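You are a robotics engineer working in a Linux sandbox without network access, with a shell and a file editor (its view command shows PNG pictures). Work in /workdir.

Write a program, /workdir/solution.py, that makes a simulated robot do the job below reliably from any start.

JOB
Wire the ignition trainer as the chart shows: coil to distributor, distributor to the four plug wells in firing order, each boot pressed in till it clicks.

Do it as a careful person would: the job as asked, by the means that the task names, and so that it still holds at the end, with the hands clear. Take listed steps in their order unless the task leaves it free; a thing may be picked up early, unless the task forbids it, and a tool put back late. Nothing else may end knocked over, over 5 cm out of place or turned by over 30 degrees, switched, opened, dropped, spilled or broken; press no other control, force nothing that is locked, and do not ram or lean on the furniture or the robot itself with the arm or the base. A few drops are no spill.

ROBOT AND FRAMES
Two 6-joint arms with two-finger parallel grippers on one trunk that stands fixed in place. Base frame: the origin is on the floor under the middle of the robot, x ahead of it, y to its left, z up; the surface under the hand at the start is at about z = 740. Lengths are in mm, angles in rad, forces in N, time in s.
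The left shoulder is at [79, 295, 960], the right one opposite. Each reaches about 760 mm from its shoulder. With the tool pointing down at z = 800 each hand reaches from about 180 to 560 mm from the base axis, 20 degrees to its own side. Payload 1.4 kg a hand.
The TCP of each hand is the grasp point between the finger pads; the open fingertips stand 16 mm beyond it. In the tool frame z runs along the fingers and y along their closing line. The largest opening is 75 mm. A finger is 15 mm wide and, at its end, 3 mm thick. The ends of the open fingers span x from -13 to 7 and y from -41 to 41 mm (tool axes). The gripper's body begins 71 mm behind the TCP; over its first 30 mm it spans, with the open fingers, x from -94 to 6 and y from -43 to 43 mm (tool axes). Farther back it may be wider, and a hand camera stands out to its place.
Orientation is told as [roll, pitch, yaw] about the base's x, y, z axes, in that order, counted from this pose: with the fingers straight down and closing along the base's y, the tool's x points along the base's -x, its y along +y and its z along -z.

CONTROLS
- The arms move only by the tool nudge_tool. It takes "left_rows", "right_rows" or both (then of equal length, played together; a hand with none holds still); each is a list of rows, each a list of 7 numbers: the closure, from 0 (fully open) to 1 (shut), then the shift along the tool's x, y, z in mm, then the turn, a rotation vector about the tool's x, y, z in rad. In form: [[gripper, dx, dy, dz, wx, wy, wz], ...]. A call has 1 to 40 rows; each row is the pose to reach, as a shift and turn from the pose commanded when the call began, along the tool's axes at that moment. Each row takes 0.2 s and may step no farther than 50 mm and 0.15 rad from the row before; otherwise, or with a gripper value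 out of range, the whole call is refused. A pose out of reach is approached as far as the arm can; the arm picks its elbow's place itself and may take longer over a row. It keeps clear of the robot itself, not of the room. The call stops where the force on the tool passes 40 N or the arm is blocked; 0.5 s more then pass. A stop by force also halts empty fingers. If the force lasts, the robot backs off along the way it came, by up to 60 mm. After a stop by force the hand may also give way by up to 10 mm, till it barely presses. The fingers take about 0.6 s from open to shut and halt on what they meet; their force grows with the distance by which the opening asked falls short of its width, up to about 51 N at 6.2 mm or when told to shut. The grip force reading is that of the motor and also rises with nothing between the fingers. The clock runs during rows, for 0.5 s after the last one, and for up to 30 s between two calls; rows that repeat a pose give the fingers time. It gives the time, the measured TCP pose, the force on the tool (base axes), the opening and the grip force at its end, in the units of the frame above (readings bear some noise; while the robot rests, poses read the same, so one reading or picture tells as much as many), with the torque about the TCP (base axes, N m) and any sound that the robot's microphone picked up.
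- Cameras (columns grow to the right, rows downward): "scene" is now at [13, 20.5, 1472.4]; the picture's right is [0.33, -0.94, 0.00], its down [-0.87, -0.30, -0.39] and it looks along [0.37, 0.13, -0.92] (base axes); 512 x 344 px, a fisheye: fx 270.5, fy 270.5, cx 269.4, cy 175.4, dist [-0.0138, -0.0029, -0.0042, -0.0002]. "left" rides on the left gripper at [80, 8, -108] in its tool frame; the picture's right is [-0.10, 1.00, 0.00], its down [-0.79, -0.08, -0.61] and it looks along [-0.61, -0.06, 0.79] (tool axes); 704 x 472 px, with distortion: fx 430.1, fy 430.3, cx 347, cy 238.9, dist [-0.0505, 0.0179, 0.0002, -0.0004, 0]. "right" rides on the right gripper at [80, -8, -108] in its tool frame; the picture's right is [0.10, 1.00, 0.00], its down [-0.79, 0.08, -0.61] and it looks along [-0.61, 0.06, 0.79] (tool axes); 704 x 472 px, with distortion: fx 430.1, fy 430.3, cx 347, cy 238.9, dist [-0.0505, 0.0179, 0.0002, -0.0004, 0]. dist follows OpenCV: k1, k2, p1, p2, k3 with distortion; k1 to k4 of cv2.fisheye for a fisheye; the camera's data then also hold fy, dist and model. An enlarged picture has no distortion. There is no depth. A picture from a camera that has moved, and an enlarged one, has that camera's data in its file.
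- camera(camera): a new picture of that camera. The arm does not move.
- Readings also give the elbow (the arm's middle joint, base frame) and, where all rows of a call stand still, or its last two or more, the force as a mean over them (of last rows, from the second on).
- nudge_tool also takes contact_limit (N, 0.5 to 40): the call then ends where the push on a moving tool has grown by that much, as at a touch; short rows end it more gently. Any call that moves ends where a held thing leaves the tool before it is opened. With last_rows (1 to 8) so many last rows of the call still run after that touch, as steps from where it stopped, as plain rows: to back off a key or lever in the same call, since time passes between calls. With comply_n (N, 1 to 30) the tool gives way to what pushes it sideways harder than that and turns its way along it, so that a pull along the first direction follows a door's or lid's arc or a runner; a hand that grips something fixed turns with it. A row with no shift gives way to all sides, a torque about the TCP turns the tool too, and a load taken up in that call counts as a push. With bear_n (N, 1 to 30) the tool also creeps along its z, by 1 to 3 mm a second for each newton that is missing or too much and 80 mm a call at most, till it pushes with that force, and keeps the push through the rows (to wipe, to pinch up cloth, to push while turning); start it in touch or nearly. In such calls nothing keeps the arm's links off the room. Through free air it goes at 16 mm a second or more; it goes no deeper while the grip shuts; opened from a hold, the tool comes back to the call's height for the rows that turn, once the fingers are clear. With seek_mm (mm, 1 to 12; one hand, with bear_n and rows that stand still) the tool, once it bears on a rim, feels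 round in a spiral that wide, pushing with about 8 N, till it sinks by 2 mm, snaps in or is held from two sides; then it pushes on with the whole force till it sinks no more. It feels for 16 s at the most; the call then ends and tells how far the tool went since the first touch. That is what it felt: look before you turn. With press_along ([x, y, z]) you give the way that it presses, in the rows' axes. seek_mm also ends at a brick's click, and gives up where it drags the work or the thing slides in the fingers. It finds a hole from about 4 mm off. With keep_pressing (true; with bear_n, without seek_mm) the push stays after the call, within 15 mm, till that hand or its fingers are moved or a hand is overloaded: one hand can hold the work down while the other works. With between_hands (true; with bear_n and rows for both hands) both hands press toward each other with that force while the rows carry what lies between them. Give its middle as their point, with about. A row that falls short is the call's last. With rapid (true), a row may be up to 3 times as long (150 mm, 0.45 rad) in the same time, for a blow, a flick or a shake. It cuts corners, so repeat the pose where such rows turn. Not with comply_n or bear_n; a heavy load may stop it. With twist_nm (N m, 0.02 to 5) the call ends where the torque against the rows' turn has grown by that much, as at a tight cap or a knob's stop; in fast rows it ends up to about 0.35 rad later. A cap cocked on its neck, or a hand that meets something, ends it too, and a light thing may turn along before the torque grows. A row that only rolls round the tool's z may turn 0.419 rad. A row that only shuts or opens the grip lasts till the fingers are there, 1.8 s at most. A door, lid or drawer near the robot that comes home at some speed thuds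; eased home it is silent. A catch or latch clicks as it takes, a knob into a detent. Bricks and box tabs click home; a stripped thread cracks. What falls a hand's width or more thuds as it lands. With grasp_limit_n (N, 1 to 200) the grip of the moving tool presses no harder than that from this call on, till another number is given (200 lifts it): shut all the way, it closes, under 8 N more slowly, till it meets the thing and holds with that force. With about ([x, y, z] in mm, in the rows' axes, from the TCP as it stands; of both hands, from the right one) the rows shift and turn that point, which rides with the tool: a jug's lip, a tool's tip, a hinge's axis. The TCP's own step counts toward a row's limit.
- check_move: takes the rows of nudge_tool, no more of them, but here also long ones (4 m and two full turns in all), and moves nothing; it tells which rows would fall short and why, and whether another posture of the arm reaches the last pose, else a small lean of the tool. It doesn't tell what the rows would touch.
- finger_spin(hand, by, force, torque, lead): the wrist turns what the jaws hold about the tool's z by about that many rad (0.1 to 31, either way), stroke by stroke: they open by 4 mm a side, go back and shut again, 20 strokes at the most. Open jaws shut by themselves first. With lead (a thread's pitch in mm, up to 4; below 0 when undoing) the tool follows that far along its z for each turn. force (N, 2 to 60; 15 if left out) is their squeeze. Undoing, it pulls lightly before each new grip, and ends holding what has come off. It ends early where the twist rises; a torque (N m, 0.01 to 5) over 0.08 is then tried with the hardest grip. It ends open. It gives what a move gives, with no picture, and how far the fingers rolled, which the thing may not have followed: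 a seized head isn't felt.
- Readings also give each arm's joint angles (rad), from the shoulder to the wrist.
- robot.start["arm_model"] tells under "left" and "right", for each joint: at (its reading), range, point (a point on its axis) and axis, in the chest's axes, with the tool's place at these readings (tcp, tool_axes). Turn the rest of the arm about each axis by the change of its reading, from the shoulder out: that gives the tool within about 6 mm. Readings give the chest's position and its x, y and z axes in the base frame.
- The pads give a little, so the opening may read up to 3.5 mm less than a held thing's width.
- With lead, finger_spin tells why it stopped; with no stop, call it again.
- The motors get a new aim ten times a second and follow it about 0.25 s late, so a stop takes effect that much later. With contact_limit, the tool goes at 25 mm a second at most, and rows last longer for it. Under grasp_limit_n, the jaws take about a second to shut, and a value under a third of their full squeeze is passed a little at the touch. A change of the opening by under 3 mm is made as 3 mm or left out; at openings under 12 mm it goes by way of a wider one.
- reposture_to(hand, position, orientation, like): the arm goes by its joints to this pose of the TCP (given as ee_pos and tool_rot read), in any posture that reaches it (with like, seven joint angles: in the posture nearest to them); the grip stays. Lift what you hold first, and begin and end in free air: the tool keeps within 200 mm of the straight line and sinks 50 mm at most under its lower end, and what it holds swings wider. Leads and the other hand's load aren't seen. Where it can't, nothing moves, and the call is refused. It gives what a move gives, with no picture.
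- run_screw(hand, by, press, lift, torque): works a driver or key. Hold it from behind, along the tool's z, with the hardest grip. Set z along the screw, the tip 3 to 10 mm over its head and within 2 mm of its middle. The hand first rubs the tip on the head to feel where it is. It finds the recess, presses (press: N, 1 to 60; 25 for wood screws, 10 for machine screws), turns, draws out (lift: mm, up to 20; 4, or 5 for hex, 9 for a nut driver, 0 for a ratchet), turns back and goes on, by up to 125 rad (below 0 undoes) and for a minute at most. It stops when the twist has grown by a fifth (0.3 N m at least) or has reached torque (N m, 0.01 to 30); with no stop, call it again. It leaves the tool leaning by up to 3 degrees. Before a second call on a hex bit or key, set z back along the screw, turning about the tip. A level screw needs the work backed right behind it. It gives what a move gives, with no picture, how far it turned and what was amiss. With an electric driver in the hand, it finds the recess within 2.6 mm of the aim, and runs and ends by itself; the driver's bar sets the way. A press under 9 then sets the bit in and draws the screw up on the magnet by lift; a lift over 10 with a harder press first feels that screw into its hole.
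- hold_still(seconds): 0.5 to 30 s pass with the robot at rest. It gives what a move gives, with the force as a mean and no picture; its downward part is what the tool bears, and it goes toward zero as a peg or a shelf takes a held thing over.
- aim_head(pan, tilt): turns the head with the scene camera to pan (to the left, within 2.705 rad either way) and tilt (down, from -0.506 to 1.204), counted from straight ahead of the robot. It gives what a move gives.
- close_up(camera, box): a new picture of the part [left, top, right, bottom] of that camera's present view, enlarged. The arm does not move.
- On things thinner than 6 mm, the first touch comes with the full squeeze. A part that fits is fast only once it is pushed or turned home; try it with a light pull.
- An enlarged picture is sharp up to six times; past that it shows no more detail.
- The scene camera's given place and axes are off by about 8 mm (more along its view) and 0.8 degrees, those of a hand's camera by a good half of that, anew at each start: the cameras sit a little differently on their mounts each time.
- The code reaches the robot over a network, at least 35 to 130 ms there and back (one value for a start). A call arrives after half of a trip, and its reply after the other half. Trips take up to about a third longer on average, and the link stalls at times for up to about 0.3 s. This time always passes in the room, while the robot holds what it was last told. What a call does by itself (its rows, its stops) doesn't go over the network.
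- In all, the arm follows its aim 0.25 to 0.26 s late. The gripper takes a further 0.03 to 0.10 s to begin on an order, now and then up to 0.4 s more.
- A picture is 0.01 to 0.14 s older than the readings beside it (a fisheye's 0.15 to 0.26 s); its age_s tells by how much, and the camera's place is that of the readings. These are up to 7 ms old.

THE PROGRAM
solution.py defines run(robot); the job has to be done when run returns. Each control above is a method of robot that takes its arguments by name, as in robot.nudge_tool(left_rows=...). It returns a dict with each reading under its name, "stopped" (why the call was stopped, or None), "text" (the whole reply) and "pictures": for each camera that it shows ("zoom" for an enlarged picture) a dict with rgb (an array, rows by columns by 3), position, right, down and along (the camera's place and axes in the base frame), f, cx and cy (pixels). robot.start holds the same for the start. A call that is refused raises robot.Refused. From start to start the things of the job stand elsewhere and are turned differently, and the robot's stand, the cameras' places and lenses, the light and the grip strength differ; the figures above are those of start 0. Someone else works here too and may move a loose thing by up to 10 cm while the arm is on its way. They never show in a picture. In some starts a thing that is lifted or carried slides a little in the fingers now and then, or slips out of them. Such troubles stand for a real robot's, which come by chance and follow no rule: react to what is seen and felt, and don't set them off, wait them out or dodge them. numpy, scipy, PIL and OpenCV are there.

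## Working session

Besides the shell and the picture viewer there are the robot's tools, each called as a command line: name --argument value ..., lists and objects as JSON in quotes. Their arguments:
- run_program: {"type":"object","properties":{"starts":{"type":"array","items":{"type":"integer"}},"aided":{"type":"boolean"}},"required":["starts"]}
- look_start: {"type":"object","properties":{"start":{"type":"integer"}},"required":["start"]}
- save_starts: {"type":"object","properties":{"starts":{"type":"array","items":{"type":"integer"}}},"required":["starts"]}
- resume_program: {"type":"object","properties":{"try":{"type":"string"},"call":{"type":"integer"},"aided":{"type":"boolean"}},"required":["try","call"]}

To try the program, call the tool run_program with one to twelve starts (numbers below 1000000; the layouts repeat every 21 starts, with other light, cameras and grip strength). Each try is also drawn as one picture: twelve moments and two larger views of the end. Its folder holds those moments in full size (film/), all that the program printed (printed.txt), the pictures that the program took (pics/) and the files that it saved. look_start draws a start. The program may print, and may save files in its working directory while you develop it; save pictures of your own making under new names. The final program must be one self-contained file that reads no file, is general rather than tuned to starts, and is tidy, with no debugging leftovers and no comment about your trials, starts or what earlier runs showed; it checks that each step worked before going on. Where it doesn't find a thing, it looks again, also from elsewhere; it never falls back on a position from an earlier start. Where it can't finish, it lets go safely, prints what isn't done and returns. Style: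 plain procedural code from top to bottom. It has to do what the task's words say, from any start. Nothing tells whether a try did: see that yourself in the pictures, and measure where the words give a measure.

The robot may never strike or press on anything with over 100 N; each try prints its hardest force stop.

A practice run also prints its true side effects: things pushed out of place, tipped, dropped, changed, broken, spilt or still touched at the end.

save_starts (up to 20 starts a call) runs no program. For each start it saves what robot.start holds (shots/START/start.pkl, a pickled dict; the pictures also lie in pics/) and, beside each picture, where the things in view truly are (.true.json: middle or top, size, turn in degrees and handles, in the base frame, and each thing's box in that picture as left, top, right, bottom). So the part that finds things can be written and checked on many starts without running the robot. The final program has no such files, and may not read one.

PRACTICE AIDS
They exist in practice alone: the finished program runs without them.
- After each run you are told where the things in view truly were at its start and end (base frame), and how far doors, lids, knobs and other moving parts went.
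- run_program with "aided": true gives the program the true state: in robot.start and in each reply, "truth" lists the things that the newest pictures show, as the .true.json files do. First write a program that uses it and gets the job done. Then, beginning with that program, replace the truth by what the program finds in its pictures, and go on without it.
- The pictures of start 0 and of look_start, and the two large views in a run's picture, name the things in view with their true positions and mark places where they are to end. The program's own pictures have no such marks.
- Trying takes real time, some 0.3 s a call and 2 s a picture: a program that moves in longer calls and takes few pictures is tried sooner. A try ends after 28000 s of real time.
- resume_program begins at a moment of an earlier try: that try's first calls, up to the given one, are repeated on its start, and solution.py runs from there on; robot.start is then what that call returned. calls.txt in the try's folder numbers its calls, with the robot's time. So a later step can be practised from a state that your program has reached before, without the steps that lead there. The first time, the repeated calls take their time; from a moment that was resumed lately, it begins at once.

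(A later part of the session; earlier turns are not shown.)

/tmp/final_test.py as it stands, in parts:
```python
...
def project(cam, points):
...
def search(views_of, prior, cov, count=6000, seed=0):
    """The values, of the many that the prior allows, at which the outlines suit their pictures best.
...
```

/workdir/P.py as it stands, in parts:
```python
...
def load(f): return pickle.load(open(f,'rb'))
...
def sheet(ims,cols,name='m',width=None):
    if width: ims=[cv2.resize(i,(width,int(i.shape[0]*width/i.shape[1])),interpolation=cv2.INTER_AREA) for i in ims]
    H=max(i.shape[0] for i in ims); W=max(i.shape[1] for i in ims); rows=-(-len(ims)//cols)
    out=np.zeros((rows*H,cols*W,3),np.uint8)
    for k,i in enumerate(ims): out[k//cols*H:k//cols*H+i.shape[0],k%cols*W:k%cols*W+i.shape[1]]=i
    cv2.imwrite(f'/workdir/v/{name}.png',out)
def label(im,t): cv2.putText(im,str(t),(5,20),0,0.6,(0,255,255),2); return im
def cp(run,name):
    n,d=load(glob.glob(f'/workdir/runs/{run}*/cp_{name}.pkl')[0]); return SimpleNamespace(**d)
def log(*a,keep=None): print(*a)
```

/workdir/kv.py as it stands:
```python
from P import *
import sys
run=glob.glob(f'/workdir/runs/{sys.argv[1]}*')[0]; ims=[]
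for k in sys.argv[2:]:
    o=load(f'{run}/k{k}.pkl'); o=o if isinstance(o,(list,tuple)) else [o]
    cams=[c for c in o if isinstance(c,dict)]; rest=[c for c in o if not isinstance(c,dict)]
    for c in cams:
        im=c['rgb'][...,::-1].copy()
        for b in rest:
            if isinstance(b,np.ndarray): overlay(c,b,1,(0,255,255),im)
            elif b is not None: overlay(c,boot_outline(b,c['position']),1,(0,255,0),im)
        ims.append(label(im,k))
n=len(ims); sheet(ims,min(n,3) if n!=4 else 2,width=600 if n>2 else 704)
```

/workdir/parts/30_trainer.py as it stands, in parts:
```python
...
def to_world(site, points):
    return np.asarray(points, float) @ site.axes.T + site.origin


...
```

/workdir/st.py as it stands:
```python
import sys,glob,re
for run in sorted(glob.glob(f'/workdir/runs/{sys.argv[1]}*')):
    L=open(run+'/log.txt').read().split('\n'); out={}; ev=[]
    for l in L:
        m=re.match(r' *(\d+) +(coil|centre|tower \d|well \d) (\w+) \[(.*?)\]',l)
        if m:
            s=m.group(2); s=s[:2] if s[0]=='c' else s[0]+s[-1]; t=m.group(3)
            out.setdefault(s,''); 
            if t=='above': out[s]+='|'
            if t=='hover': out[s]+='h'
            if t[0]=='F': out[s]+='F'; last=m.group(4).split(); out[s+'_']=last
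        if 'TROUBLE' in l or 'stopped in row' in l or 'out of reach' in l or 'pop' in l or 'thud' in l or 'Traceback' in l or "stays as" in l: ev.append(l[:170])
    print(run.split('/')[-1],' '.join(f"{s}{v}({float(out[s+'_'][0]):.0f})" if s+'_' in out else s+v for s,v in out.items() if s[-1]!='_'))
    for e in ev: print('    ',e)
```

run_program --starts '[224,225,226,227,228,229,230]'

```text
start 224: the program ran to its end; ended at 908 s after 552 calls; force stops 0; side effects: none; picture: runs/060_start224/film.png
truly, at the start (base frame, mm): blue coil lead middle [442.0, 176.0, 745.0]; short boot middle [462.0, 322.0, 749.0], turned -7.0 degrees; short boot middle [422.0, 30.0, 749.0], turned 172.0 degrees; shortest red lead middle [405.0, -302.0, 747.0]; short boot middle [416.0, -135.0, 749.0], turned -5.0 degrees; long boot middle [385.0, -480.0, 749.0], turned 176.0 degrees; short red lead middle [360.0, -109.0, 750.0]; short boot middle [388.0, 99.0, 749.0], turned -2.0 degrees; long boot middle [274.0, -311.0, 749.0], turned 152.0 degrees; long red lead middle [365.0, 35.0, 744.0]; short boot middle [372.0, 308.0, 749.0], turned 0.0 degrees; long boot middle [358.0, -248.0, 749.0], turned 178.0 degrees; longest red lead middle [321.0, -118.0, 744.0]; short boot middle [300.0, 203.0, 749.0], turned 173.0 degrees; long boot middle [343.0, -451.0, 749.0], turned 4.0 degrees
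truly, at the end (base frame, mm): blue coil lead middle [554.0, 127.0, 934.0]; short boot middle [546.0, 73.0, 857.0], turned 30.0 degrees; short boot middle [545.0, 178.0, 851.0], turned 152.0 degrees; shortest red lead middle [550.0, 4.0, 920.0]; short boot middle [520.0, 49.0, 843.0], turned 68.0 degrees; long boot middle [545.0, -53.0, 812.0], turned 157.0 degrees; short red lead middle [550.0, -51.0, 940.0]; short boot middle [570.0, 48.0, 843.0], turned -1.0 degrees; long boot middle [545.0, -141.0, 812.0], turned -133.0 degrees; long red lead middle [542.0, -71.0, 953.0]; short boot middle [521.0, 98.0, 843.0], turned -36.0 degrees; long boot middle [545.0, -228.0, 812.0], turned 128.0 degrees; longest red lead middle [532.0, -104.0, 958.0]; long boot middle [545.0, -316.0, 812.0], turned 104.0 degrees; thermostat carton middle [375.0, 585.0, 754.0], turned -84.0 degrees; brown kit box left front ear middle [345.0, 749.0, 741.0], turned to -0.0 degrees (shut 90.0, open 0.0)
truly, parts that move: brown kit box left front ear turns from 90 (shut) to 0 (open) degrees: -0 at the start, -0 to -0 on the way, -0 at the end
All five leads are plugged in.

start 225: the program ran to its end; ended at 949 s after 573 calls; force stops 1, the hardest at 40 N; side effects: none; picture: runs/060_start225/film.png
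truly, at the start (base frame, mm): blue coil lead middle [382.0, 250.0, 745.0]; short boot middle [370.0, 397.0, 749.0], turned 6.0 degrees; short boot middle [394.0, 103.0, 749.0], turned -176.0 degrees; shortest red lead middle [373.0, -185.0, 745.0]; short boot middle [385.0, -18.0, 749.0], turned -1.0 degrees; long boot middle [362.0, -363.0, 749.0], turned 176.0 degrees; short red lead middle [352.0, 106.0, 745.0]; short boot middle [354.0, 319.0, 749.0], turned -3.0 degrees; long boot middle [364.0, -116.0, 749.0], turned -175.0 degrees; long red lead middle [329.0, 1.0, 744.0]; short boot middle [321.0, 274.0, 749.0], turned 2.0 degrees; long boot middle [340.0, -281.0, 749.0], turned -179.0 degrees; longest red lead middle [276.0, -29.0, 744.0]; short boot middle [268.0, 293.0, 749.0], turned 102.0 degrees; long boot middle [285.0, -362.0, 749.0], turned 1.0 degrees
truly, at the end (base frame, mm): blue coil lead middle [504.0, 228.0, 934.0]; short boot middle [495.0, 278.0, 851.0], turned -36.0 degrees; short boot middle [495.0, 173.0, 857.0], turned -160.0 degrees; shortest red lead middle [501.0, 106.0, 920.0]; short boot middle [470.0, 149.0, 843.0], turned -12.0 degrees; long boot middle [495.0, 47.0, 812.0], turned -115.0 degrees; short red lead middle [501.0, 50.0, 939.0]; short boot middle [520.0, 148.0, 843.0], turned 7.0 degrees; long boot middle [495.0, -41.0, 812.0], turned -148.0 degrees; long red lead middle [494.0, 34.0, 954.0]; short boot middle [470.0, 198.0, 843.0], turned 51.0 degrees; long boot middle [495.0, -128.0, 812.0], turned -138.0 degrees; longest red lead middle [480.0, -1.0, 955.0]; short boot middle [520.0, 198.0, 843.0], turned -45.0 degrees; long boot middle [495.0, -217.0, 812.0], turned 97.0 degrees; thermostat carton middle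 [325.0, 685.0, 754.0], turned -84.0 degrees
All five leads are plugged in.

start 226: the program ran to its end; ended at 1042 s after 643 calls; force stops 1, the hardest at 40 N; side effects: none; picture: runs/060_start226/film.png
truly, at the start (base frame, mm): blue coil lead middle [322.0, 243.0, 745.0]; short boot middle [312.0, 391.0, 749.0], turned 4.0 degrees; short boot middle [332.0, 96.0, 749.0], turned -176.0 degrees; shortest red lead middle [323.0, -194.0, 745.0]; short boot middle [330.0, -27.0, 749.0], turned -1.0 degrees; long boot middle [318.0, -372.0, 749.0], turned 178.0 degrees; short red lead middle [306.0, -2.0, 745.0]; short boot middle [308.0, 210.0, 749.0], turned 7.0 degrees; long boot middle [304.0, -226.0, 749.0], turned 4.0 degrees; long red lead middle [250.0, -95.0, 744.0]; short boot middle [246.0, 177.0, 749.0], turned 3.0 degrees; long boot middle [254.0, -378.0, 749.0], turned -179.0 degrees; longest red lead middle [204.0, -35.0, 744.0]; short boot middle [199.0, 288.0, 749.0], turned 101.0 degrees; long boot middle [208.0, -368.0, 749.0], turned 1.0 degrees
truly, at the end (base frame, mm): blue coil lead middle [456.0, 179.0, 934.0]; short boot middle [445.0, 228.0, 851.0], turned -35.0 degrees; short boot middle [446.0, 123.0, 857.0], turned -150.0 degrees; shortest red lead middle [442.0, 53.0, 923.0]; short boot middle [420.0, 99.0, 843.0], turned 0.0 degrees; long boot middle [445.0, -3.0, 812.0], turned -130.0 degrees; short red lead middle [445.0, -2.0, 938.0]; short boot middle [469.0, 98.0, 843.0], turned 13.0 degrees; long boot middle [445.0, -91.0, 812.0], turned -148.0 degrees; long red lead middle [445.0, -25.0, 952.0]; short boot middle [421.0, 148.0, 843.0], turned -42.0 degrees; long boot middle [445.0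, -178.0, 812.0], turned 140.0 degrees; longest red lead middle [437.0, -53.0, 962.0]; long boot middle [445.0, -266.0, 812.0], turned -168.0 degrees; thermostat carton middle [275.0, 635.0, 754.0], turned -84.0 degrees; oil seal carton middle [375.0, 632.0, 749.0], turned -95.0 degrees
Setback: a boot has slipped out of the right hand.
All five leads are plugged in.

start 227: the program ran to its end; ended at 957 s after 593 calls; force stops 0; side effects: none; picture: runs/060_start227/film.png
truly, at the start (base frame, mm): blue coil lead middle [322.0, 277.0, 745.0]; short boot middle [308.0, 424.0, 749.0], turned 3.0 degrees; short boot middle [343.0, 131.0, 749.0], turned -169.0 degrees; shortest red lead middle [338.0, -180.0, 745.0]; short boot middle [323.0, -13.0, 749.0], turned 7.0 degrees; long boot middle [356.0, -357.0, 749.0], turned -174.0 degrees; short red lead middle [301.0, 5.0, 746.0]; short boot middle [284.0, 217.0, 753.0], turned -180.0 degrees; long boot middle [308.0, -218.0, 749.0], turned 0.0 degrees; long red lead middle [265.0, 94.0, 746.0]; short boot middle [268.0, 366.0, 749.0], turned 2.0 degrees; long boot middle [246.0, -188.0, 750.0], turned -142.0 degrees; longest red lead middle [244.0, -6.0, 744.0]; short boot middle [207.0, 314.0, 749.0], turned 5.0 degrees; long boot middle [288.0, -336.0, 749.0], turned 8.0 degrees; wiring chart middle [703.0, 50.0, 873.0], turned -96.0 degrees
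truly, at the end (base frame, mm): blue coil lead middle [458.0, 227.0, 934.0]; short boot middle [445.0, 277.0, 851.0], turned -25.0 degrees; short boot middle [446.0, 173.0, 857.0], turned -164.0 degrees; shortest red lead middle [450.0, 105.0, 921.0]; short boot middle [420.0, 149.0, 843.0], turned -3.0 degrees; long boot middle [445.0, 47.0, 812.0], turned -128.0 degrees; short red lead middle [449.0, 51.0, 939.0]; short boot middle [470.0, 148.0, 843.0], turned 5.0 degrees; long boot middle [445.0, -41.0, 812.0], turned -141.0 degrees; long red lead middle [438.0, 31.0, 953.0]; short boot middle [420.0, 198.0, 843.0], turned -18.0 degrees; long boot middle [445.0, -129.0, 812.0], turned 116.0 degrees; longest red lead middle [437.0, -3.0, 962.0]; long boot middle [445.0, -217.0, 812.0], turned -148.0 degrees; thermostat carton middle [275.0, 685.0, 754.0], turned -84.0 degrees; oil seal carton middle [375.0, 682.0, 749.0], turned -95.0 degrees
truly, parts that move: brown kit box left front ear turns from 90 (shut) to 0 (open) degrees: -0 at the start, -0 to -0 on the way, -0 at the end
All five leads are plugged in.

start 228: the program ran to its end; ended at 875 s after 527 calls; force stops 0; side effects: none; picture: runs/060_start228/film.png
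truly, at the start (base frame, mm): blue coil lead middle [447.0, 284.0, 745.0]; short boot middle [454.0, 432.0, 749.0], turned -2.0 degrees; short boot middle [440.0, 137.0, 749.0], turned 177.0 degrees; shortest red lead middle [408.0, -165.0, 745.0]; short boot middle [418.0, 2.0, 749.0], turned -1.0 degrees; long boot middle [395.0, -343.0, 749.0], turned 174.0 degrees; short red lead middle [387.0, -7.0, 745.0]; short boot middle [388.0, 206.0, 749.0], turned 172.0 degrees; long boot middle [377.0, -230.0, 749.0], turned -3.0 degrees; long red lead middle [351.0, 26.0, 744.0]; short boot middle [345.0, 299.0, 749.0], turned 4.0 degrees; long boot middle [357.0, -257.0, 749.0], turned -179.0 degrees; longest red lead middle [309.0, 58.0, 744.0]; short boot middle [314.0, 380.0, 749.0], turned 139.0 degrees; long boot middle [303.0, -275.0, 749.0], turned -1.0 degrees
truly, at the end (base frame, mm): blue coil lead middle [555.0, 226.0, 934.0]; short boot middle [546.0, 173.0, 857.0], turned 40.0 degrees; short boot middle [545.0, 278.0, 851.0], turned 128.0 degrees; shortest red lead middle [549.0, 105.0, 921.0]; short boot middle [520.0, 149.0, 843.0], turned -4.0 degrees; long boot middle [545.0, 47.0, 812.0], turned -128.0 degrees; short red lead middle [550.0, 50.0, 939.0]; short boot middle [570.0, 148.0, 843.0], turned 12.0 degrees; long boot middle [545.0, -41.0, 812.0], turned -147.0 degrees; long red lead middle [546.0, 29.0, 953.0]; short boot middle [520.0, 198.0, 843.0], turned -22.0 degrees; long boot middle [545.0, -129.0, 812.0], turned 121.0 degrees; longest red lead middle [530.0, -4.0, 957.0]; long boot middle [545.0, -217.0, 812.0], turned 100.0 degrees; thermostat carton middle [375.0, 685.0, 754.0], turned -84.0 degrees; oil seal carton middle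 [475.0, 682.0, 749.0], turned -95.0 degrees
All five leads are plugged in.

start 229: the program ran to its end; ended at 1151 s after 709 calls; force stops 1, the hardest at 40 N; side effects: none; picture: runs/060_start229/film.png
truly, at the start (base frame, mm): blue coil lead middle [406.0, 299.0, 745.0]; short boot middle [435.0, 444.0, 749.0], turned -11.0 degrees; short boot middle [376.0, 155.0, 749.0], turned 168.0 degrees; shortest red lead middle [369.0, -198.0, 746.0]; short boot middle [383.0, -31.0, 749.0], turned 174.0 degrees; long boot middle [365.0, -376.0, 749.0], turned -2.0 degrees; short red lead middle [363.0, 28.0, 751.0]; short boot middle [349.0, 239.0, 749.0], turned 179.0 degrees; long boot middle [423.0, -184.0, 755.0], turned 13.0 degrees; long red lead middle [306.0, 2.0, 744.0]; short boot middle [290.0, 273.0, 749.0], turned 13.0 degrees; long boot middle [263.0, -274.0, 749.0], turned -19.0 degrees; longest red lead middle [262.0, 88.0, 744.0]; short boot middle [274.0, 410.0, 749.0], turned 60.0 degrees; long boot middle [249.0, -245.0, 749.0], turned 177.0 degrees
truly, at the end (base frame, mm): blue coil lead middle [505.0, 226.0, 934.0]; short boot middle [496.0, 173.0, 857.0], turned 27.0 degrees; short boot middle [495.0, 277.0, 851.0], turned 139.0 degrees; shortest red lead middle [501.0, 105.0, 920.0]; short boot middle [470.0, 149.0, 843.0], turned -5.0 degrees; long boot middle [496.0, 47.0, 812.0], turned -127.0 degrees; short red lead middle [500.0, 51.0, 939.0]; short boot middle [520.0, 148.0, 843.0], turned 3.0 degrees; long boot middle [495.0, -41.0, 813.0], turned -143.0 degrees; long red lead middle [498.0, 30.0, 953.0]; short boot middle [471.0, 198.0, 843.0], turned -19.0 degrees; long boot middle [495.0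, -129.0, 812.0], turned 115.0 degrees; longest red lead middle [481.0, -3.0, 958.0]; long boot middle [495.0, -217.0, 812.0], turned 103.0 degrees; thermostat carton middle [325.0, 685.0, 754.0], turned -84.0 degrees; oil seal carton middle [425.0, 682.0, 749.0], turned -95.0 degrees
All five leads are plugged in.

start 230: the program ran to its end; ended at 887 s after 548 calls; force stops 0; side effects: none; picture: runs/060_start230/film.png
truly, at the start (base frame, mm): blue coil lead middle [363.0, 262.0, 745.0]; short boot middle [383.0, 408.0, 749.0], turned -7.0 degrees; short boot middle [343.0, 116.0, 749.0], turned 172.0 degrees; shortest red lead middle [338.0, -262.0, 745.0]; short boot middle [327.0, -95.0, 749.0], turned -3.0 degrees; long boot middle [386.0, -431.0, 749.0], turned -157.0 degrees; short red lead middle [297.0, -25.0, 745.0]; short boot middle [297.0, 188.0, 749.0], turned 179.0 degrees; long boot middle [298.0, -248.0, 749.0], turned -1.0 degrees; long red lead middle [272.0, -44.0, 746.0]; short boot middle [221.0, 222.0, 750.0], turned -54.0 degrees; long boot middle [286.0, -326.0, 749.0], turned -180.0 degrees; longest red lead middle [245.0, 34.0, 744.0]; short boot middle [301.0, 351.0, 749.0], turned 168.0 degrees; long boot middle [227.0, -296.0, 749.0], turned -177.0 degrees; wiring chart middle [682.0, -144.0, 873.0], turned -102.0 degrees
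truly, at the end (base frame, mm): blue coil lead middle [455.0, 175.0, 934.0]; short boot middle [445.0, 227.0, 851.0], turned -39.0 degrees; short boot middle [446.0, 123.0, 857.0], turned -155.0 degrees; shortest red lead middle [443.0, 53.0, 923.0]; short boot middle [420.0, 99.0, 843.0], turned 11.0 degrees; long boot middle [445.0, -3.0, 812.0], turned -143.0 degrees; short red lead middle [445.0, -3.0, 938.0]; short boot middle [469.0, 98.0, 843.0], turned 3.0 degrees; long boot middle [445.0, -91.0, 812.0], turned -146.0 degrees; long red lead middle [439.0, -19.0, 953.0]; short boot middle [420.0, 148.0, 843.0], turned -19.0 degrees; long boot middle [445.0, -179.0, 812.0], turned 115.0 degrees; longest red lead middle [433.0, -53.0, 958.0]; long boot middle [445.0, -267.0, 812.0], turned 73.0 degrees; thermostat carton middle [275.0, 635.0, 754.0], turned -84.0 degrees; oil seal carton middle [375.0, 632.0, 749.0], turned -95.0 degrees
All five leads are plugged in.
```

```bash
cd /workdir; cp -r parts parts_060; python st.py 060 | cut -c1-160; for r in 059_start217 060_start225 060_start226 060_start229 058_start214 058_start215; do echo == $r; grep -B3 -A2 "force on the tool passed" runs/$r/log.txt | cut -c1-210; done
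```

```text
060_start224 ce|hF(0) co|hF(1) w1|hF(0) t1|hF(1) w3|hF(1) t3|hF(-1) w4|hhF(2) t4|hF(-1) w2|hF(4) t2|hF(0)
060_start225 ce|hF(1) co|hF(1) w1|hF(2) t1|hF(-0) w3|hF(1) t3|hF(0) w4|hhF(2) t4|hF(-1) w2|hF(-0) t2|hF(0)
      197   ! nudge_tool stopped in row 16 (right hand): the force on the tool passed its limit at 40 N (the readings are from after the stop); the commanded po
060_start226 ce|hF(0) co|hF(1) w1|hF(2) t1|hF(2) w3|hF(2) t3|hF(-1) w4|hFF(4) t4|hF(-0) w2|hF|hhF(3) t2|hF(0)
       83   ! nudge_tool stopped in row 15 (right hand): the force on the tool passed its limit at 40 N (the readings are from after the stop); the commanded po
      360   ! nudge_tool stopped in row 19 (right hand): the arm was blocked; the commanded pose is now the measured one ["right hand out of reach, approached a
      479   ! nudge_tool stopped in row 9 (right hand): the held thing left the tool; the commanded pose is now the measured one ['stopped in row 9 (right hand)
      482 TROUBLE a boot has slipped out of the right hand [k136]
      504   ! nudge_tool None ['heard: pop'] 
060_start227 ce|hF(-1) co|hF(1) w1|hF(3) t1|hF(1) w3|hFhFFhF(4) t3|hF(1) w4|hF(4) t4|hF(-1) w2|hF(4) t2|hF(-0)
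      308   ! nudge_tool stopped in row 21 (right hand): the arm was blocked; the commanded pose is now the measured one ['stopped in row 21 (right hand): the a
060_start228 ce|hF(0) co|hF(2) w1|hF(3) t1|hF(-1) w3|hF(4) t3|hF(-1) w4|hF(3) t4|hF(-1) w2|hF(3) t2|hF(1)
060_start229 ce|hF(-1) co|hF(1) w1|hFF(3) t1|hF(0) w3|hhhFF(0) t3|hF(1) w4|hhFF(3) t4|hF(-0) w2|hF(2) t2|hF(1)
      686   ! nudge_tool stopped in row 16 (right hand): the force on the tool passed its limit at 40 N (the readings are from after the stop); the commanded po
060_start230 ce|hF(-0) co|hF(1) w1|hF(4) t1|hF(1) w3|hhF(1) t3|hF(-0) w4|hF(3) t4|hF(0) w2|hF(3) t2|hF(1)
== 059_start217
 150 option right short [ 389.65 -166.96  748.97] 1.57 16.91 1.0 0.75 0.17 
 150 option right short [ 389.65 -166.96  748.97] -1.57 13.46 1.0 0.75 0.17 
 153 lying right 0.63 [-2.09 -0.74 -3.23] [ 0.12 -0.99 -0.11] [ 0.12 -0.99  0.  ] [k38]
 156   ! nudge_tool stopped in row 7 (right hand): the force on the tool passed its limit at 40 N (the readings are from after the stop); the commanded pose is now the measured one ['stopped in row 7 (right han
 158 at grip [  2.26  -5.67 -10.82] [ 0.01  0.01 -0.  ] 
 159 opening 9.5 57.1 
== 060_start225
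 194 aim [4.29 1.06 0.91 1.06 0.94] 
 196 trainer 0.62 0.63 [ 1.55 -1.32  0.29] [k53]
 196   well 1 down [ 1.62  0.1  -3.64] tilt [-2.3  0. ] wind [-4  7 -4 -2  0  3] droop [-1 -1 -4 -5  2  2] 362 
 197   ! nudge_tool stopped in row 16 (right hand): the force on the tool passed its limit at 40 N (the readings are from after the stop); the commanded pose is now the measured one ['heard: snap', 'stopped in 
 199   well 1 F20 [  2.34  -0.45 -20.74] tilt [-0.2 -0.5] wind [2 1 0 1 4 1] droop [-1 -1 -4 -5  2  2] 368 
 200 [k54]
== 060_start226
  80 aim [0.92 0.66] 
  82 trainer 0.71 0.85 [0.49 0.54 0.46] [k25]
  82   centre down [ 0.42 -0.03 -1.98] tilt [-0.7 -0. ] wind [-2 11 -6  2  3  3] droop [-3  2 -4 -3  2  5] 151 
  83   ! nudge_tool stopped in row 15 (right hand): the force on the tool passed its limit at 40 N (the readings are from after the stop); the commanded pose is now the measured one ['heard: snap', 'stopped in 
  85   centre F20 [  0.29   2.5  -12.22] tilt [ 0.1 -0.1] wind [-1  2  2 -5 -3  2] droop [-3  2 -4 -3  2  5] 157 
  86 [k26]
== 060_start229
 683   tower 2 down [-0.08 -0.01  0.36] tilt [-1.3  0.7] wind [ 1  6  1 12 -6 -2] droop [ -1   8 -11  14  -4  -1] 1125 
 685 trainer 0.71 0.69 [0.39 0.04 0.43] [k226]
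 685   tower 2 down [ 1.51 -0.11 -1.14] tilt [-1.2  0.8] wind [ 2 11  4 13 -2 -2] droop [ -1   8 -11  14  -4  -1] 1126 
 686   ! nudge_tool stopped in row 16 (right hand): the force on the tool passed its limit at 40 N (the readings are from after the stop); the commanded pose is now the measured one ['heard: snap', 'stopped in 
 688   tower 2 F20 [  0.87  -1.   -12.17] tilt [0.3 0.4] wind [ 1  1  1  0 -1  2] droop [ -1   8 -11  14  -4  -1] 1132 
 689 [k227]
== 058_start214
  78 aim [1.45 1.32 1.92 0.4 ] 
  80 trainer 0.69 0.78 [-0.77 -0.36  0.31] [k24]
  80   centre down [-0.83 -0.02 -2.45] tilt [-0.8 -0. ] wind [-1  9 -5  1  6  3] droop [-1  3 -4 -2  2  2] 164 
  81   ! nudge_tool stopped in row 13 (right hand): the force on the tool passed its limit at 40 N (the readings are from after the stop); the commanded pose is now the measured one ['heard: snap', 'stopped in 
  83   centre F20 [ -1.36  -0.86 -13.27] tilt [-0.4 -0.1] wind [ 0  1 -1  0  2 -1] droop [-1  3 -4 -2  2  2] 169 
  84 [k25]
== 058_start215
  45 haul 0.0 51.09 46.23 [ 46.23 144.37] 0.04 
  46 haul 0.0 285.07 140.07 [142.18 140.07] 0.01 
  47 haul 0.0 30.0 69.64 [139.95  76.16] 0.05 
  48   ! nudge_tool stopped in row 12 (right hand): the force on the tool passed its limit at 40 N (the readings are from after the stop); the commanded pose is now the measured one ['heard: thud', 'stopped in 
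  54 STEP coil lead [] 141.4 
  54 CHECKPOINT begind54 
```

```bash
cd /workdir && sed -n '/ 40 /,/ 54 STEP/p' runs/058_start215/log.txt | grep -v option | tail -12 | cut -c1-420; echo; grep -A14 "^ 47[0-9]" runs/060_start226/log.txt | awk '!s[$0]++' | cut -c1-200 | head -40; echo; grep -B2 -A3 "^ 360 " runs/060_start226/log.txt | cut -c1-700;  python kv.py 059_start217 38 40
```

```text
  40 lying right 0.86 [ 2.5  -1.95  0.54] [ 0.03 -1.    0.01] [-0.02 -1.   -0.  ] [k12]
  43 at grip [ 0.36  0.77 -0.51] [ 0. -0.  0.] 
  44 opening 18.9 50.7 
  45 STEP coil lead ['right'] 111.9 
  45 lay 5.59 [-180. -510.  754.] [ 0.01  1.   -0.  ] [-0.01 -1.   -0.  ] [ 0.  0. -1.] 
  45 hoist 0.24 [ 341.48 -149.82 1102.68] [-0.01  0.12 -0.99] [ 0.41  0.42 -0.81] 0.34 
  45 haul 0.0 51.09 46.23 [ 46.23 144.37] 0.04 
  46 haul 0.0 285.07 140.07 [142.18 140.07] 0.01 
  47 haul 0.0 30.0 69.64 [139.95  76.16] 0.05 
  48   ! nudge_tool stopped in row 12 (right hand): the force on the tool passed its limit at 40 N (the readings are from after the stop); the commanded pose is now the measured one ['heard: thud', 'stopped in row 12 (right hand): the force on the tool passed its limit at 40 N (the readings are from after the stop); the commanded pose is now the measured one'] 
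  54 STEP coil lead [] 141.4 

 470 spot 0.98 [-10.23  16.55   0.99] [-0.03 -0.04 -1.  ] [k133]
 470 hanging 0.66 786.7 
 470 final [300.57  44.25 875.57] [-0.03 -0.05 -1.  ] 
 472 at grip [-0.15 -0.06 -2.78] [-0.  0. -0.] 
 473 opening 10.6 49.7 
 474 [k134]
 476 held right 0.88 [30.96 -0.52 14.82] 64.4 -0.02 0.36 10.6 [k135]
 476 grip right -0.01 4.33 
 479   ! nudge_tool stopped in row 9 (right hand): the held thing left the tool; the commanded pose is now the measured one ['stopped in row 9 (right hand): the held thing left the tool; the commanded
 482 TROUBLE a boot has slipped out of the right hand [k136]
 484 STEP lead 2 [] 809.9 
 489 socket centre 1.0 
 490 socket coil 1.0 
 491 socket tower 1 0.8 
 492 socket tower 3 1.0 
 493 socket tower 4 0.77 
 494 socket well 1 1.0 
 495 socket well 2 1.0 
 496 socket well 3 1.0 
 497 socket well 4 1.0 
 502 at grip [-0.16 -0.19  0.92] [-0. -0.  0.] 
 503 opening 16.7 50.2 
 504   ! nudge_tool None ['heard: pop'] 

 358   well 4 down [ 2.23  0.28 -6.93] tilt [-1.1  0.5] wind [-2  9 -3  0  2  4] droop [ -4   1  -3 -10   1   3] 601 
 359   well 4 F20 [  3.54  -0.65 -19.87] tilt [-0.1 -0.2] wind [ -9   1   2 -14  -6   4] droop [ -4   1  -3 -10   1   3] 606 
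 360   ! nudge_tool stopped in row 19 (right hand): the arm was blocked; the commanded pose is now the measured one ["right hand out of reach, approached as far as the arm can: row 18 (row 18: the arm would meet the robot's body; short by 8.0 mm and 0.035 rad)", 'heard: snap', 'stopped in row 19 (right hand): the arm was blocked; the commanded pose is now the measured one'] 
 362   well 4 F26 [  3.84  -0.1  -24.32] tilt [-0.2 -0.7] wind [-2  0 -1  4  3 -3] droop [ -4   1  -3 -10   1   3] 612 
 363 [k105]
 366 back [-1.62 -0.34 -3.27] [-0.3, 0.0, -0.6] 
```

View /workdir/v/m.png

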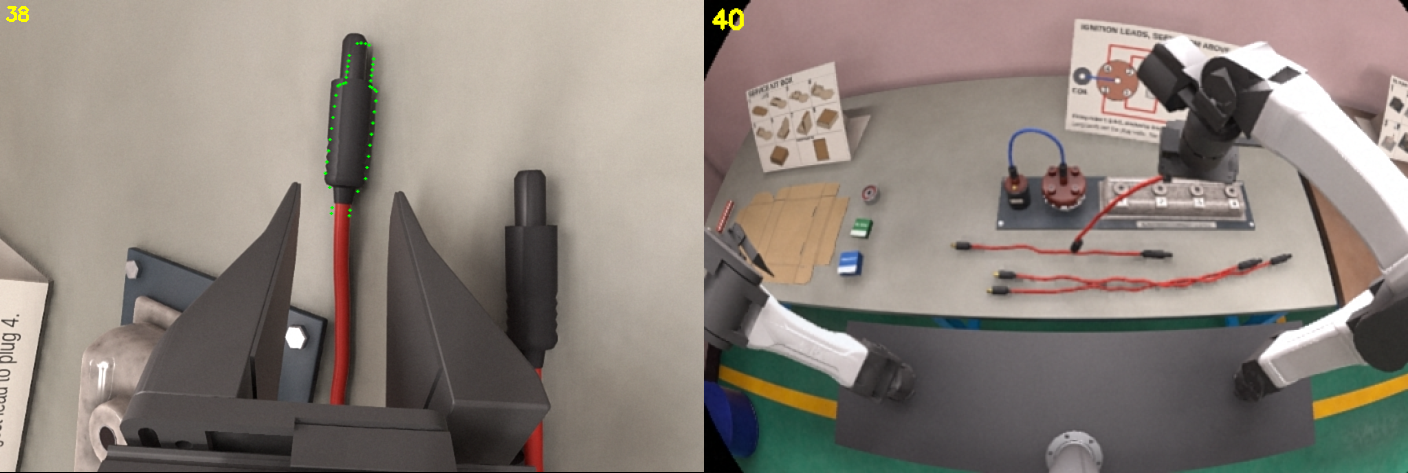

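```bash
cd /workdir && ls runs/060_start230/ | grep -v "^k[0-9]\|^cp_"; ls runs/060_start230/film | head -20; cat > s72.py <<'E'
from P import *
import re
ims=[];ims2=[]
for d in sorted(glob.glob('runs/05[89]_start*')+glob.glob('runs/060_start*')):
    L=open(d+'/log.txt').read()
    k=re.search(r' END .*\[k(\d+)\]',L).group(1)
    cams=load(f'{d}/k{k}.pkl'); j=cp(d.split('/')[1],'cal')
    c=cams[0]; 
    def crop(c,pt,w,h,s=1):
        u,v=project(c,to_world(j.site,pt)); 
        return cv2.getRectSubPix(c['rgb'][...,::-1].copy(),(w,h),(float(u),float(v)))
    ims.append(label(cv2.resize(c['rgb'][...,::-1],(270,270),interpolation=cv2.INTER_AREA).copy(),d[-3:]))
sheet(ims,7)
E
python s72.py
```

```text
calls.txt
film
film.png
log.txt
pics
printed.txt
solution.py
00_0s.png
01_46s.png
02_84s.png
03_133s.png
04_190s.png
05_240s.png
06_336s.png
07_405s.png
08_534s.png
09_727s.png
10_807s.png
11_887s.png
```

View /workdir/v/m.png

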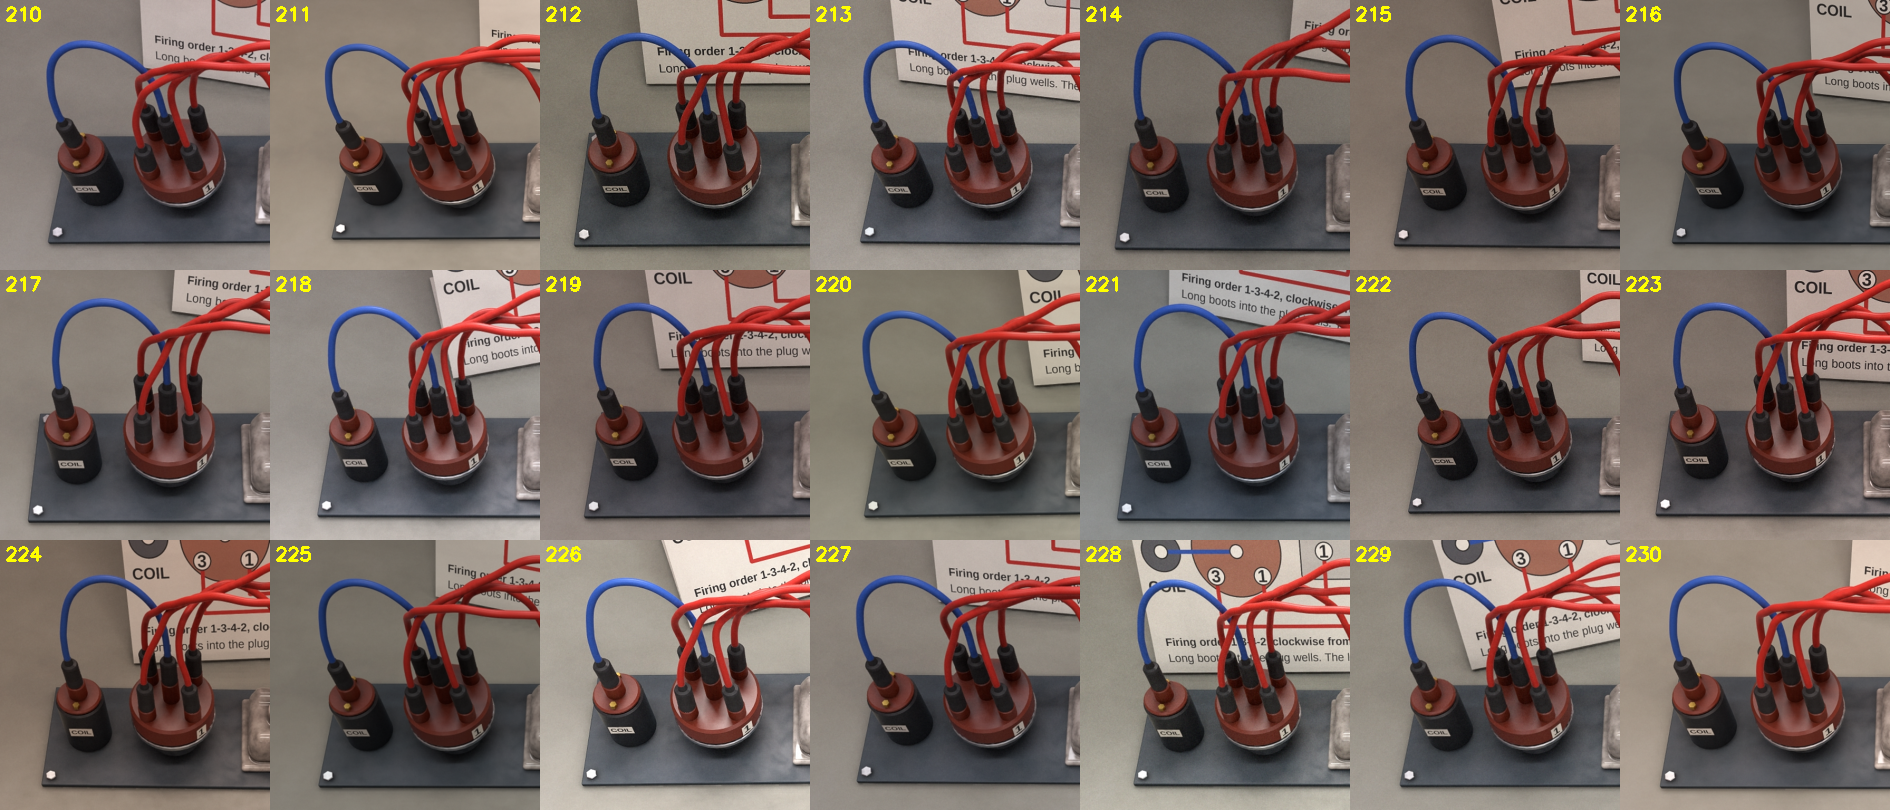

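```bash
cd /workdir && cat > s73.py <<'E'
from P import *
import re
ims=[]
for d in sorted(glob.glob('runs/05[89]_start*')+glob.glob('runs/060_start*')):
    im=cv2.imread(sorted(glob.glob(d+'/film/*.png'))[-1]); h,w=im.shape[:2]
    im=im[0:int(.58*h),int(.26*w):int(.80*w)]
    ims.append(label(cv2.resize(im,(476,int(476*im.shape[0]/im.shape[1])),interpolation=cv2.INTER_CUBIC).copy(),d[-3:]))
print(h,w)
sheet(ims[:12],4,'m'); sheet(ims[12:],4,'m2')
E
python s73.py
```

```text
400 640
```

View /workdir/v/m.png

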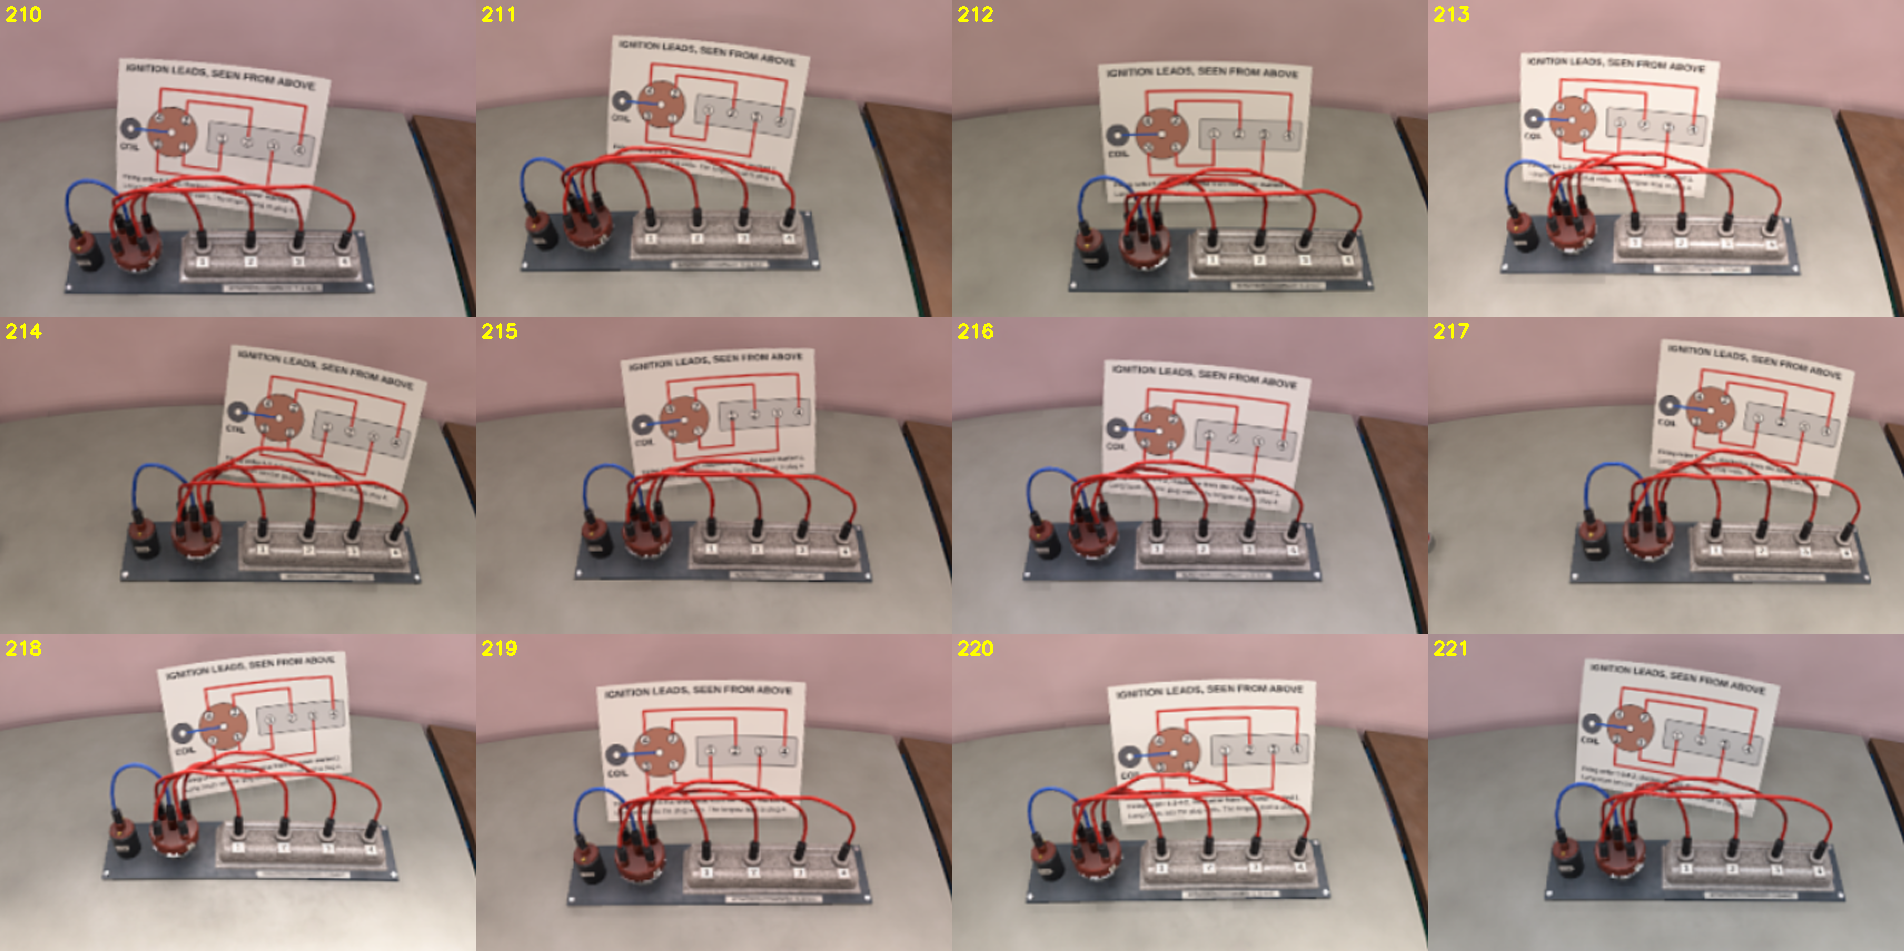

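View /workdir/v/m2.png

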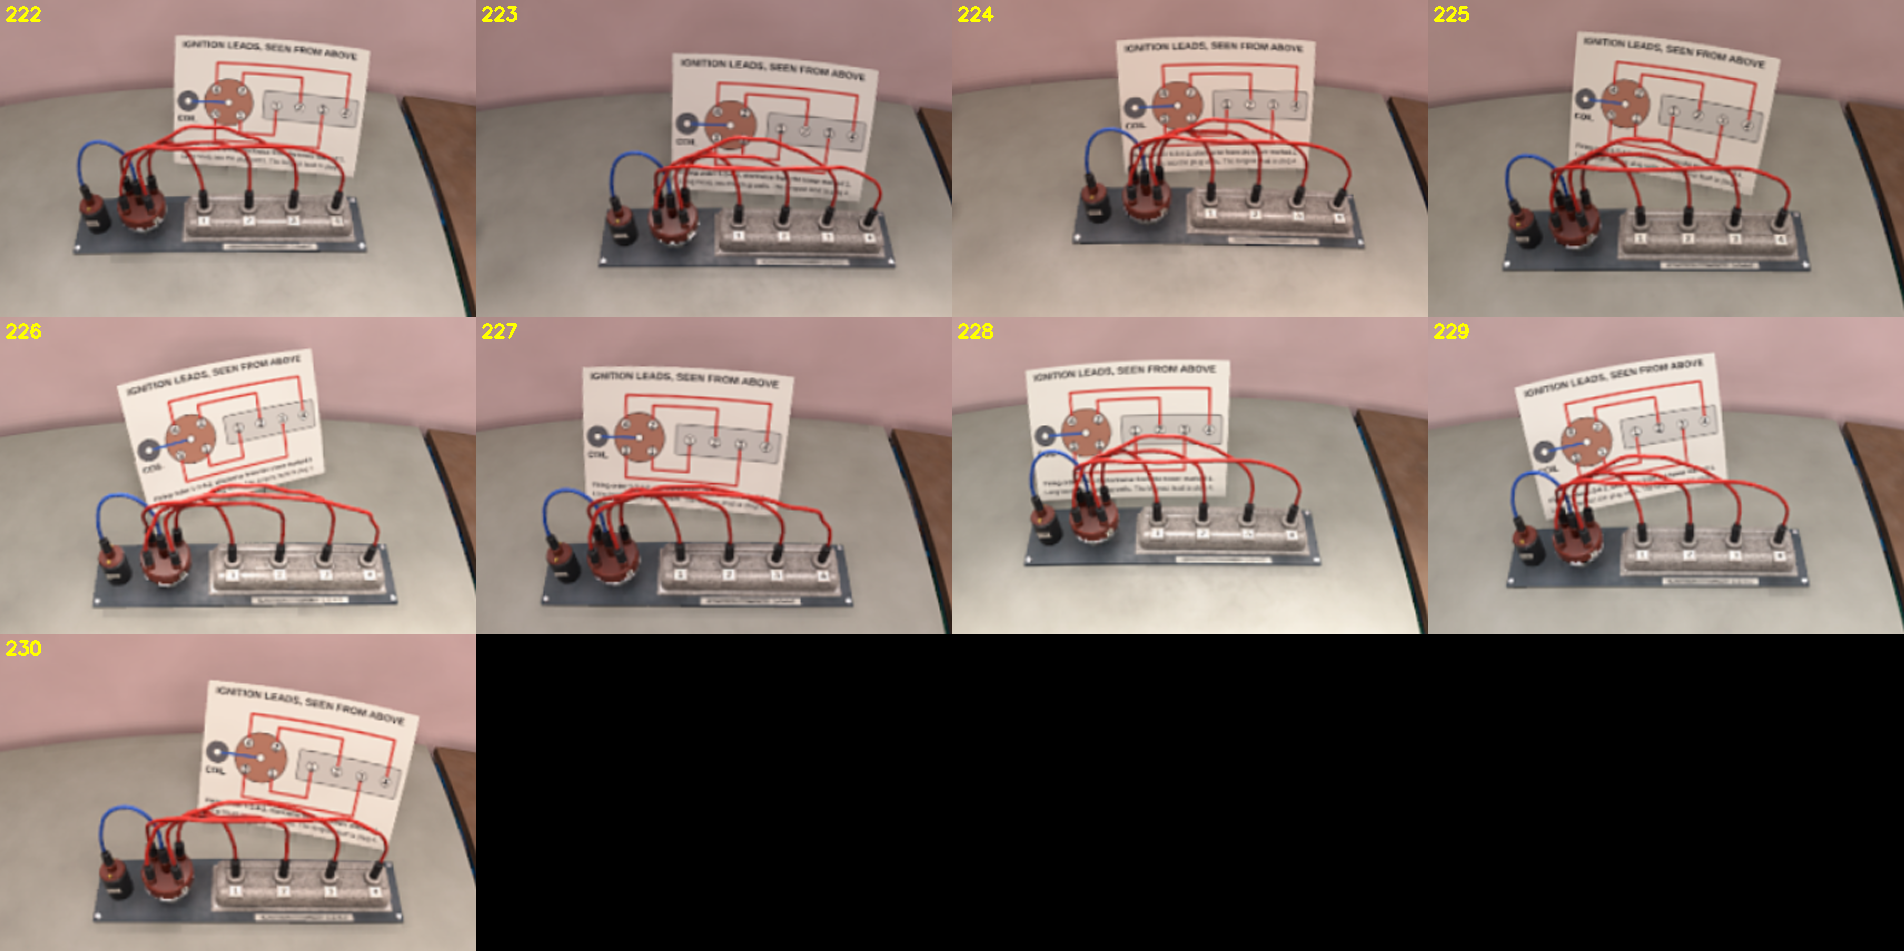

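```bash
cd /workdir && cat runs/05[6-9]_*/log.txt runs/060_*/log.txt | grep " socket " | python3 -c "
import sys,collections
D=collections.defaultdict(list)
for l in sys.stdin:
    w=l.split(); D[' '.join(w[2:-1])].append(float(w[-1]))
for k,v in D.items(): print(k,len(v),sorted(v)[:6])"
python - <<'E'
import glob,re,numpy as np
T=[];M=[];V=[];H=[];G=[];LY=[]
for f in glob.glob('/workdir/runs/05[6-9]_*/log.txt')+glob.glob('/workdir/runs/060_*/log.txt'):
    for l in open(f):
        w=l.split()
        if len(w)<3: continue
        if w[1]=='trainer' and w[2].startswith('['): T.append(float(l.split(']')[1].split()[0]))
        if w[1]=='mount': M.append(float(w[-1]))
        if w[1]=='view': V.append(float(w[3]))
        if w[1]=='held': H.append(float(w[3]))
        if w[1]=='lying': LY.append(float(w[3]))
        if w[1]=='grip': G.append((float(w[3]),float(w[4])))
for n,v in (('trainer .4',T),('mount .75',M),('view .45',V),('held .4',H),('lying .4',LY)): print(n,len(v),np.percentile(v,[0,1,5,25,50]).round(2))
print(np.percentile(G,[0,1,5,50,95,99,100],axis=0).T.round(1))
E
```

```text
centre 46 [0.73, 0.83, 0.87, 0.93, 0.97, 1.0]
coil 45 [1.0, 1.0, 1.0, 1.0, 1.0, 1.0]
tower 1 44 [0.8, 1.0, 1.0, 1.0, 1.0, 1.0]
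tower 2 30 [0.83, 0.87, 0.9, 0.97, 1.0, 1.0]
tower 3 43 [1.0, 1.0, 1.0, 1.0, 1.0, 1.0]
tower 4 42 [0.7, 0.73, 0.77, 0.77, 0.77, 0.77]
well 1 45 [1.0, 1.0, 1.0, 1.0, 1.0, 1.0]
well 2 42 [1.0, 1.0, 1.0, 1.0, 1.0, 1.0]
well 3 44 [1.0, 1.0, 1.0, 1.0, 1.0, 1.0]
well 4 43 [1.0, 1.0, 1.0, 1.0, 1.0, 1.0]
trainer .4 31 [0.91 0.92 0.94 0.95 0.96]
mount .75 62 [0.91 0.91 0.92 0.95 0.97]
view .45 299 [0.74 0.75 0.78 0.82 0.88]
held .4 1942 [0.   0.58 0.66 0.83 0.89]
lying .4 196 [0.57 0.61 0.8  0.95 0.97]
[[-8.3 -1.6  2.9  9.8 14.6 17.4 25.2]
 [-4.9 -3.1 -2.   1.   5.4  8.  10.2]]
```

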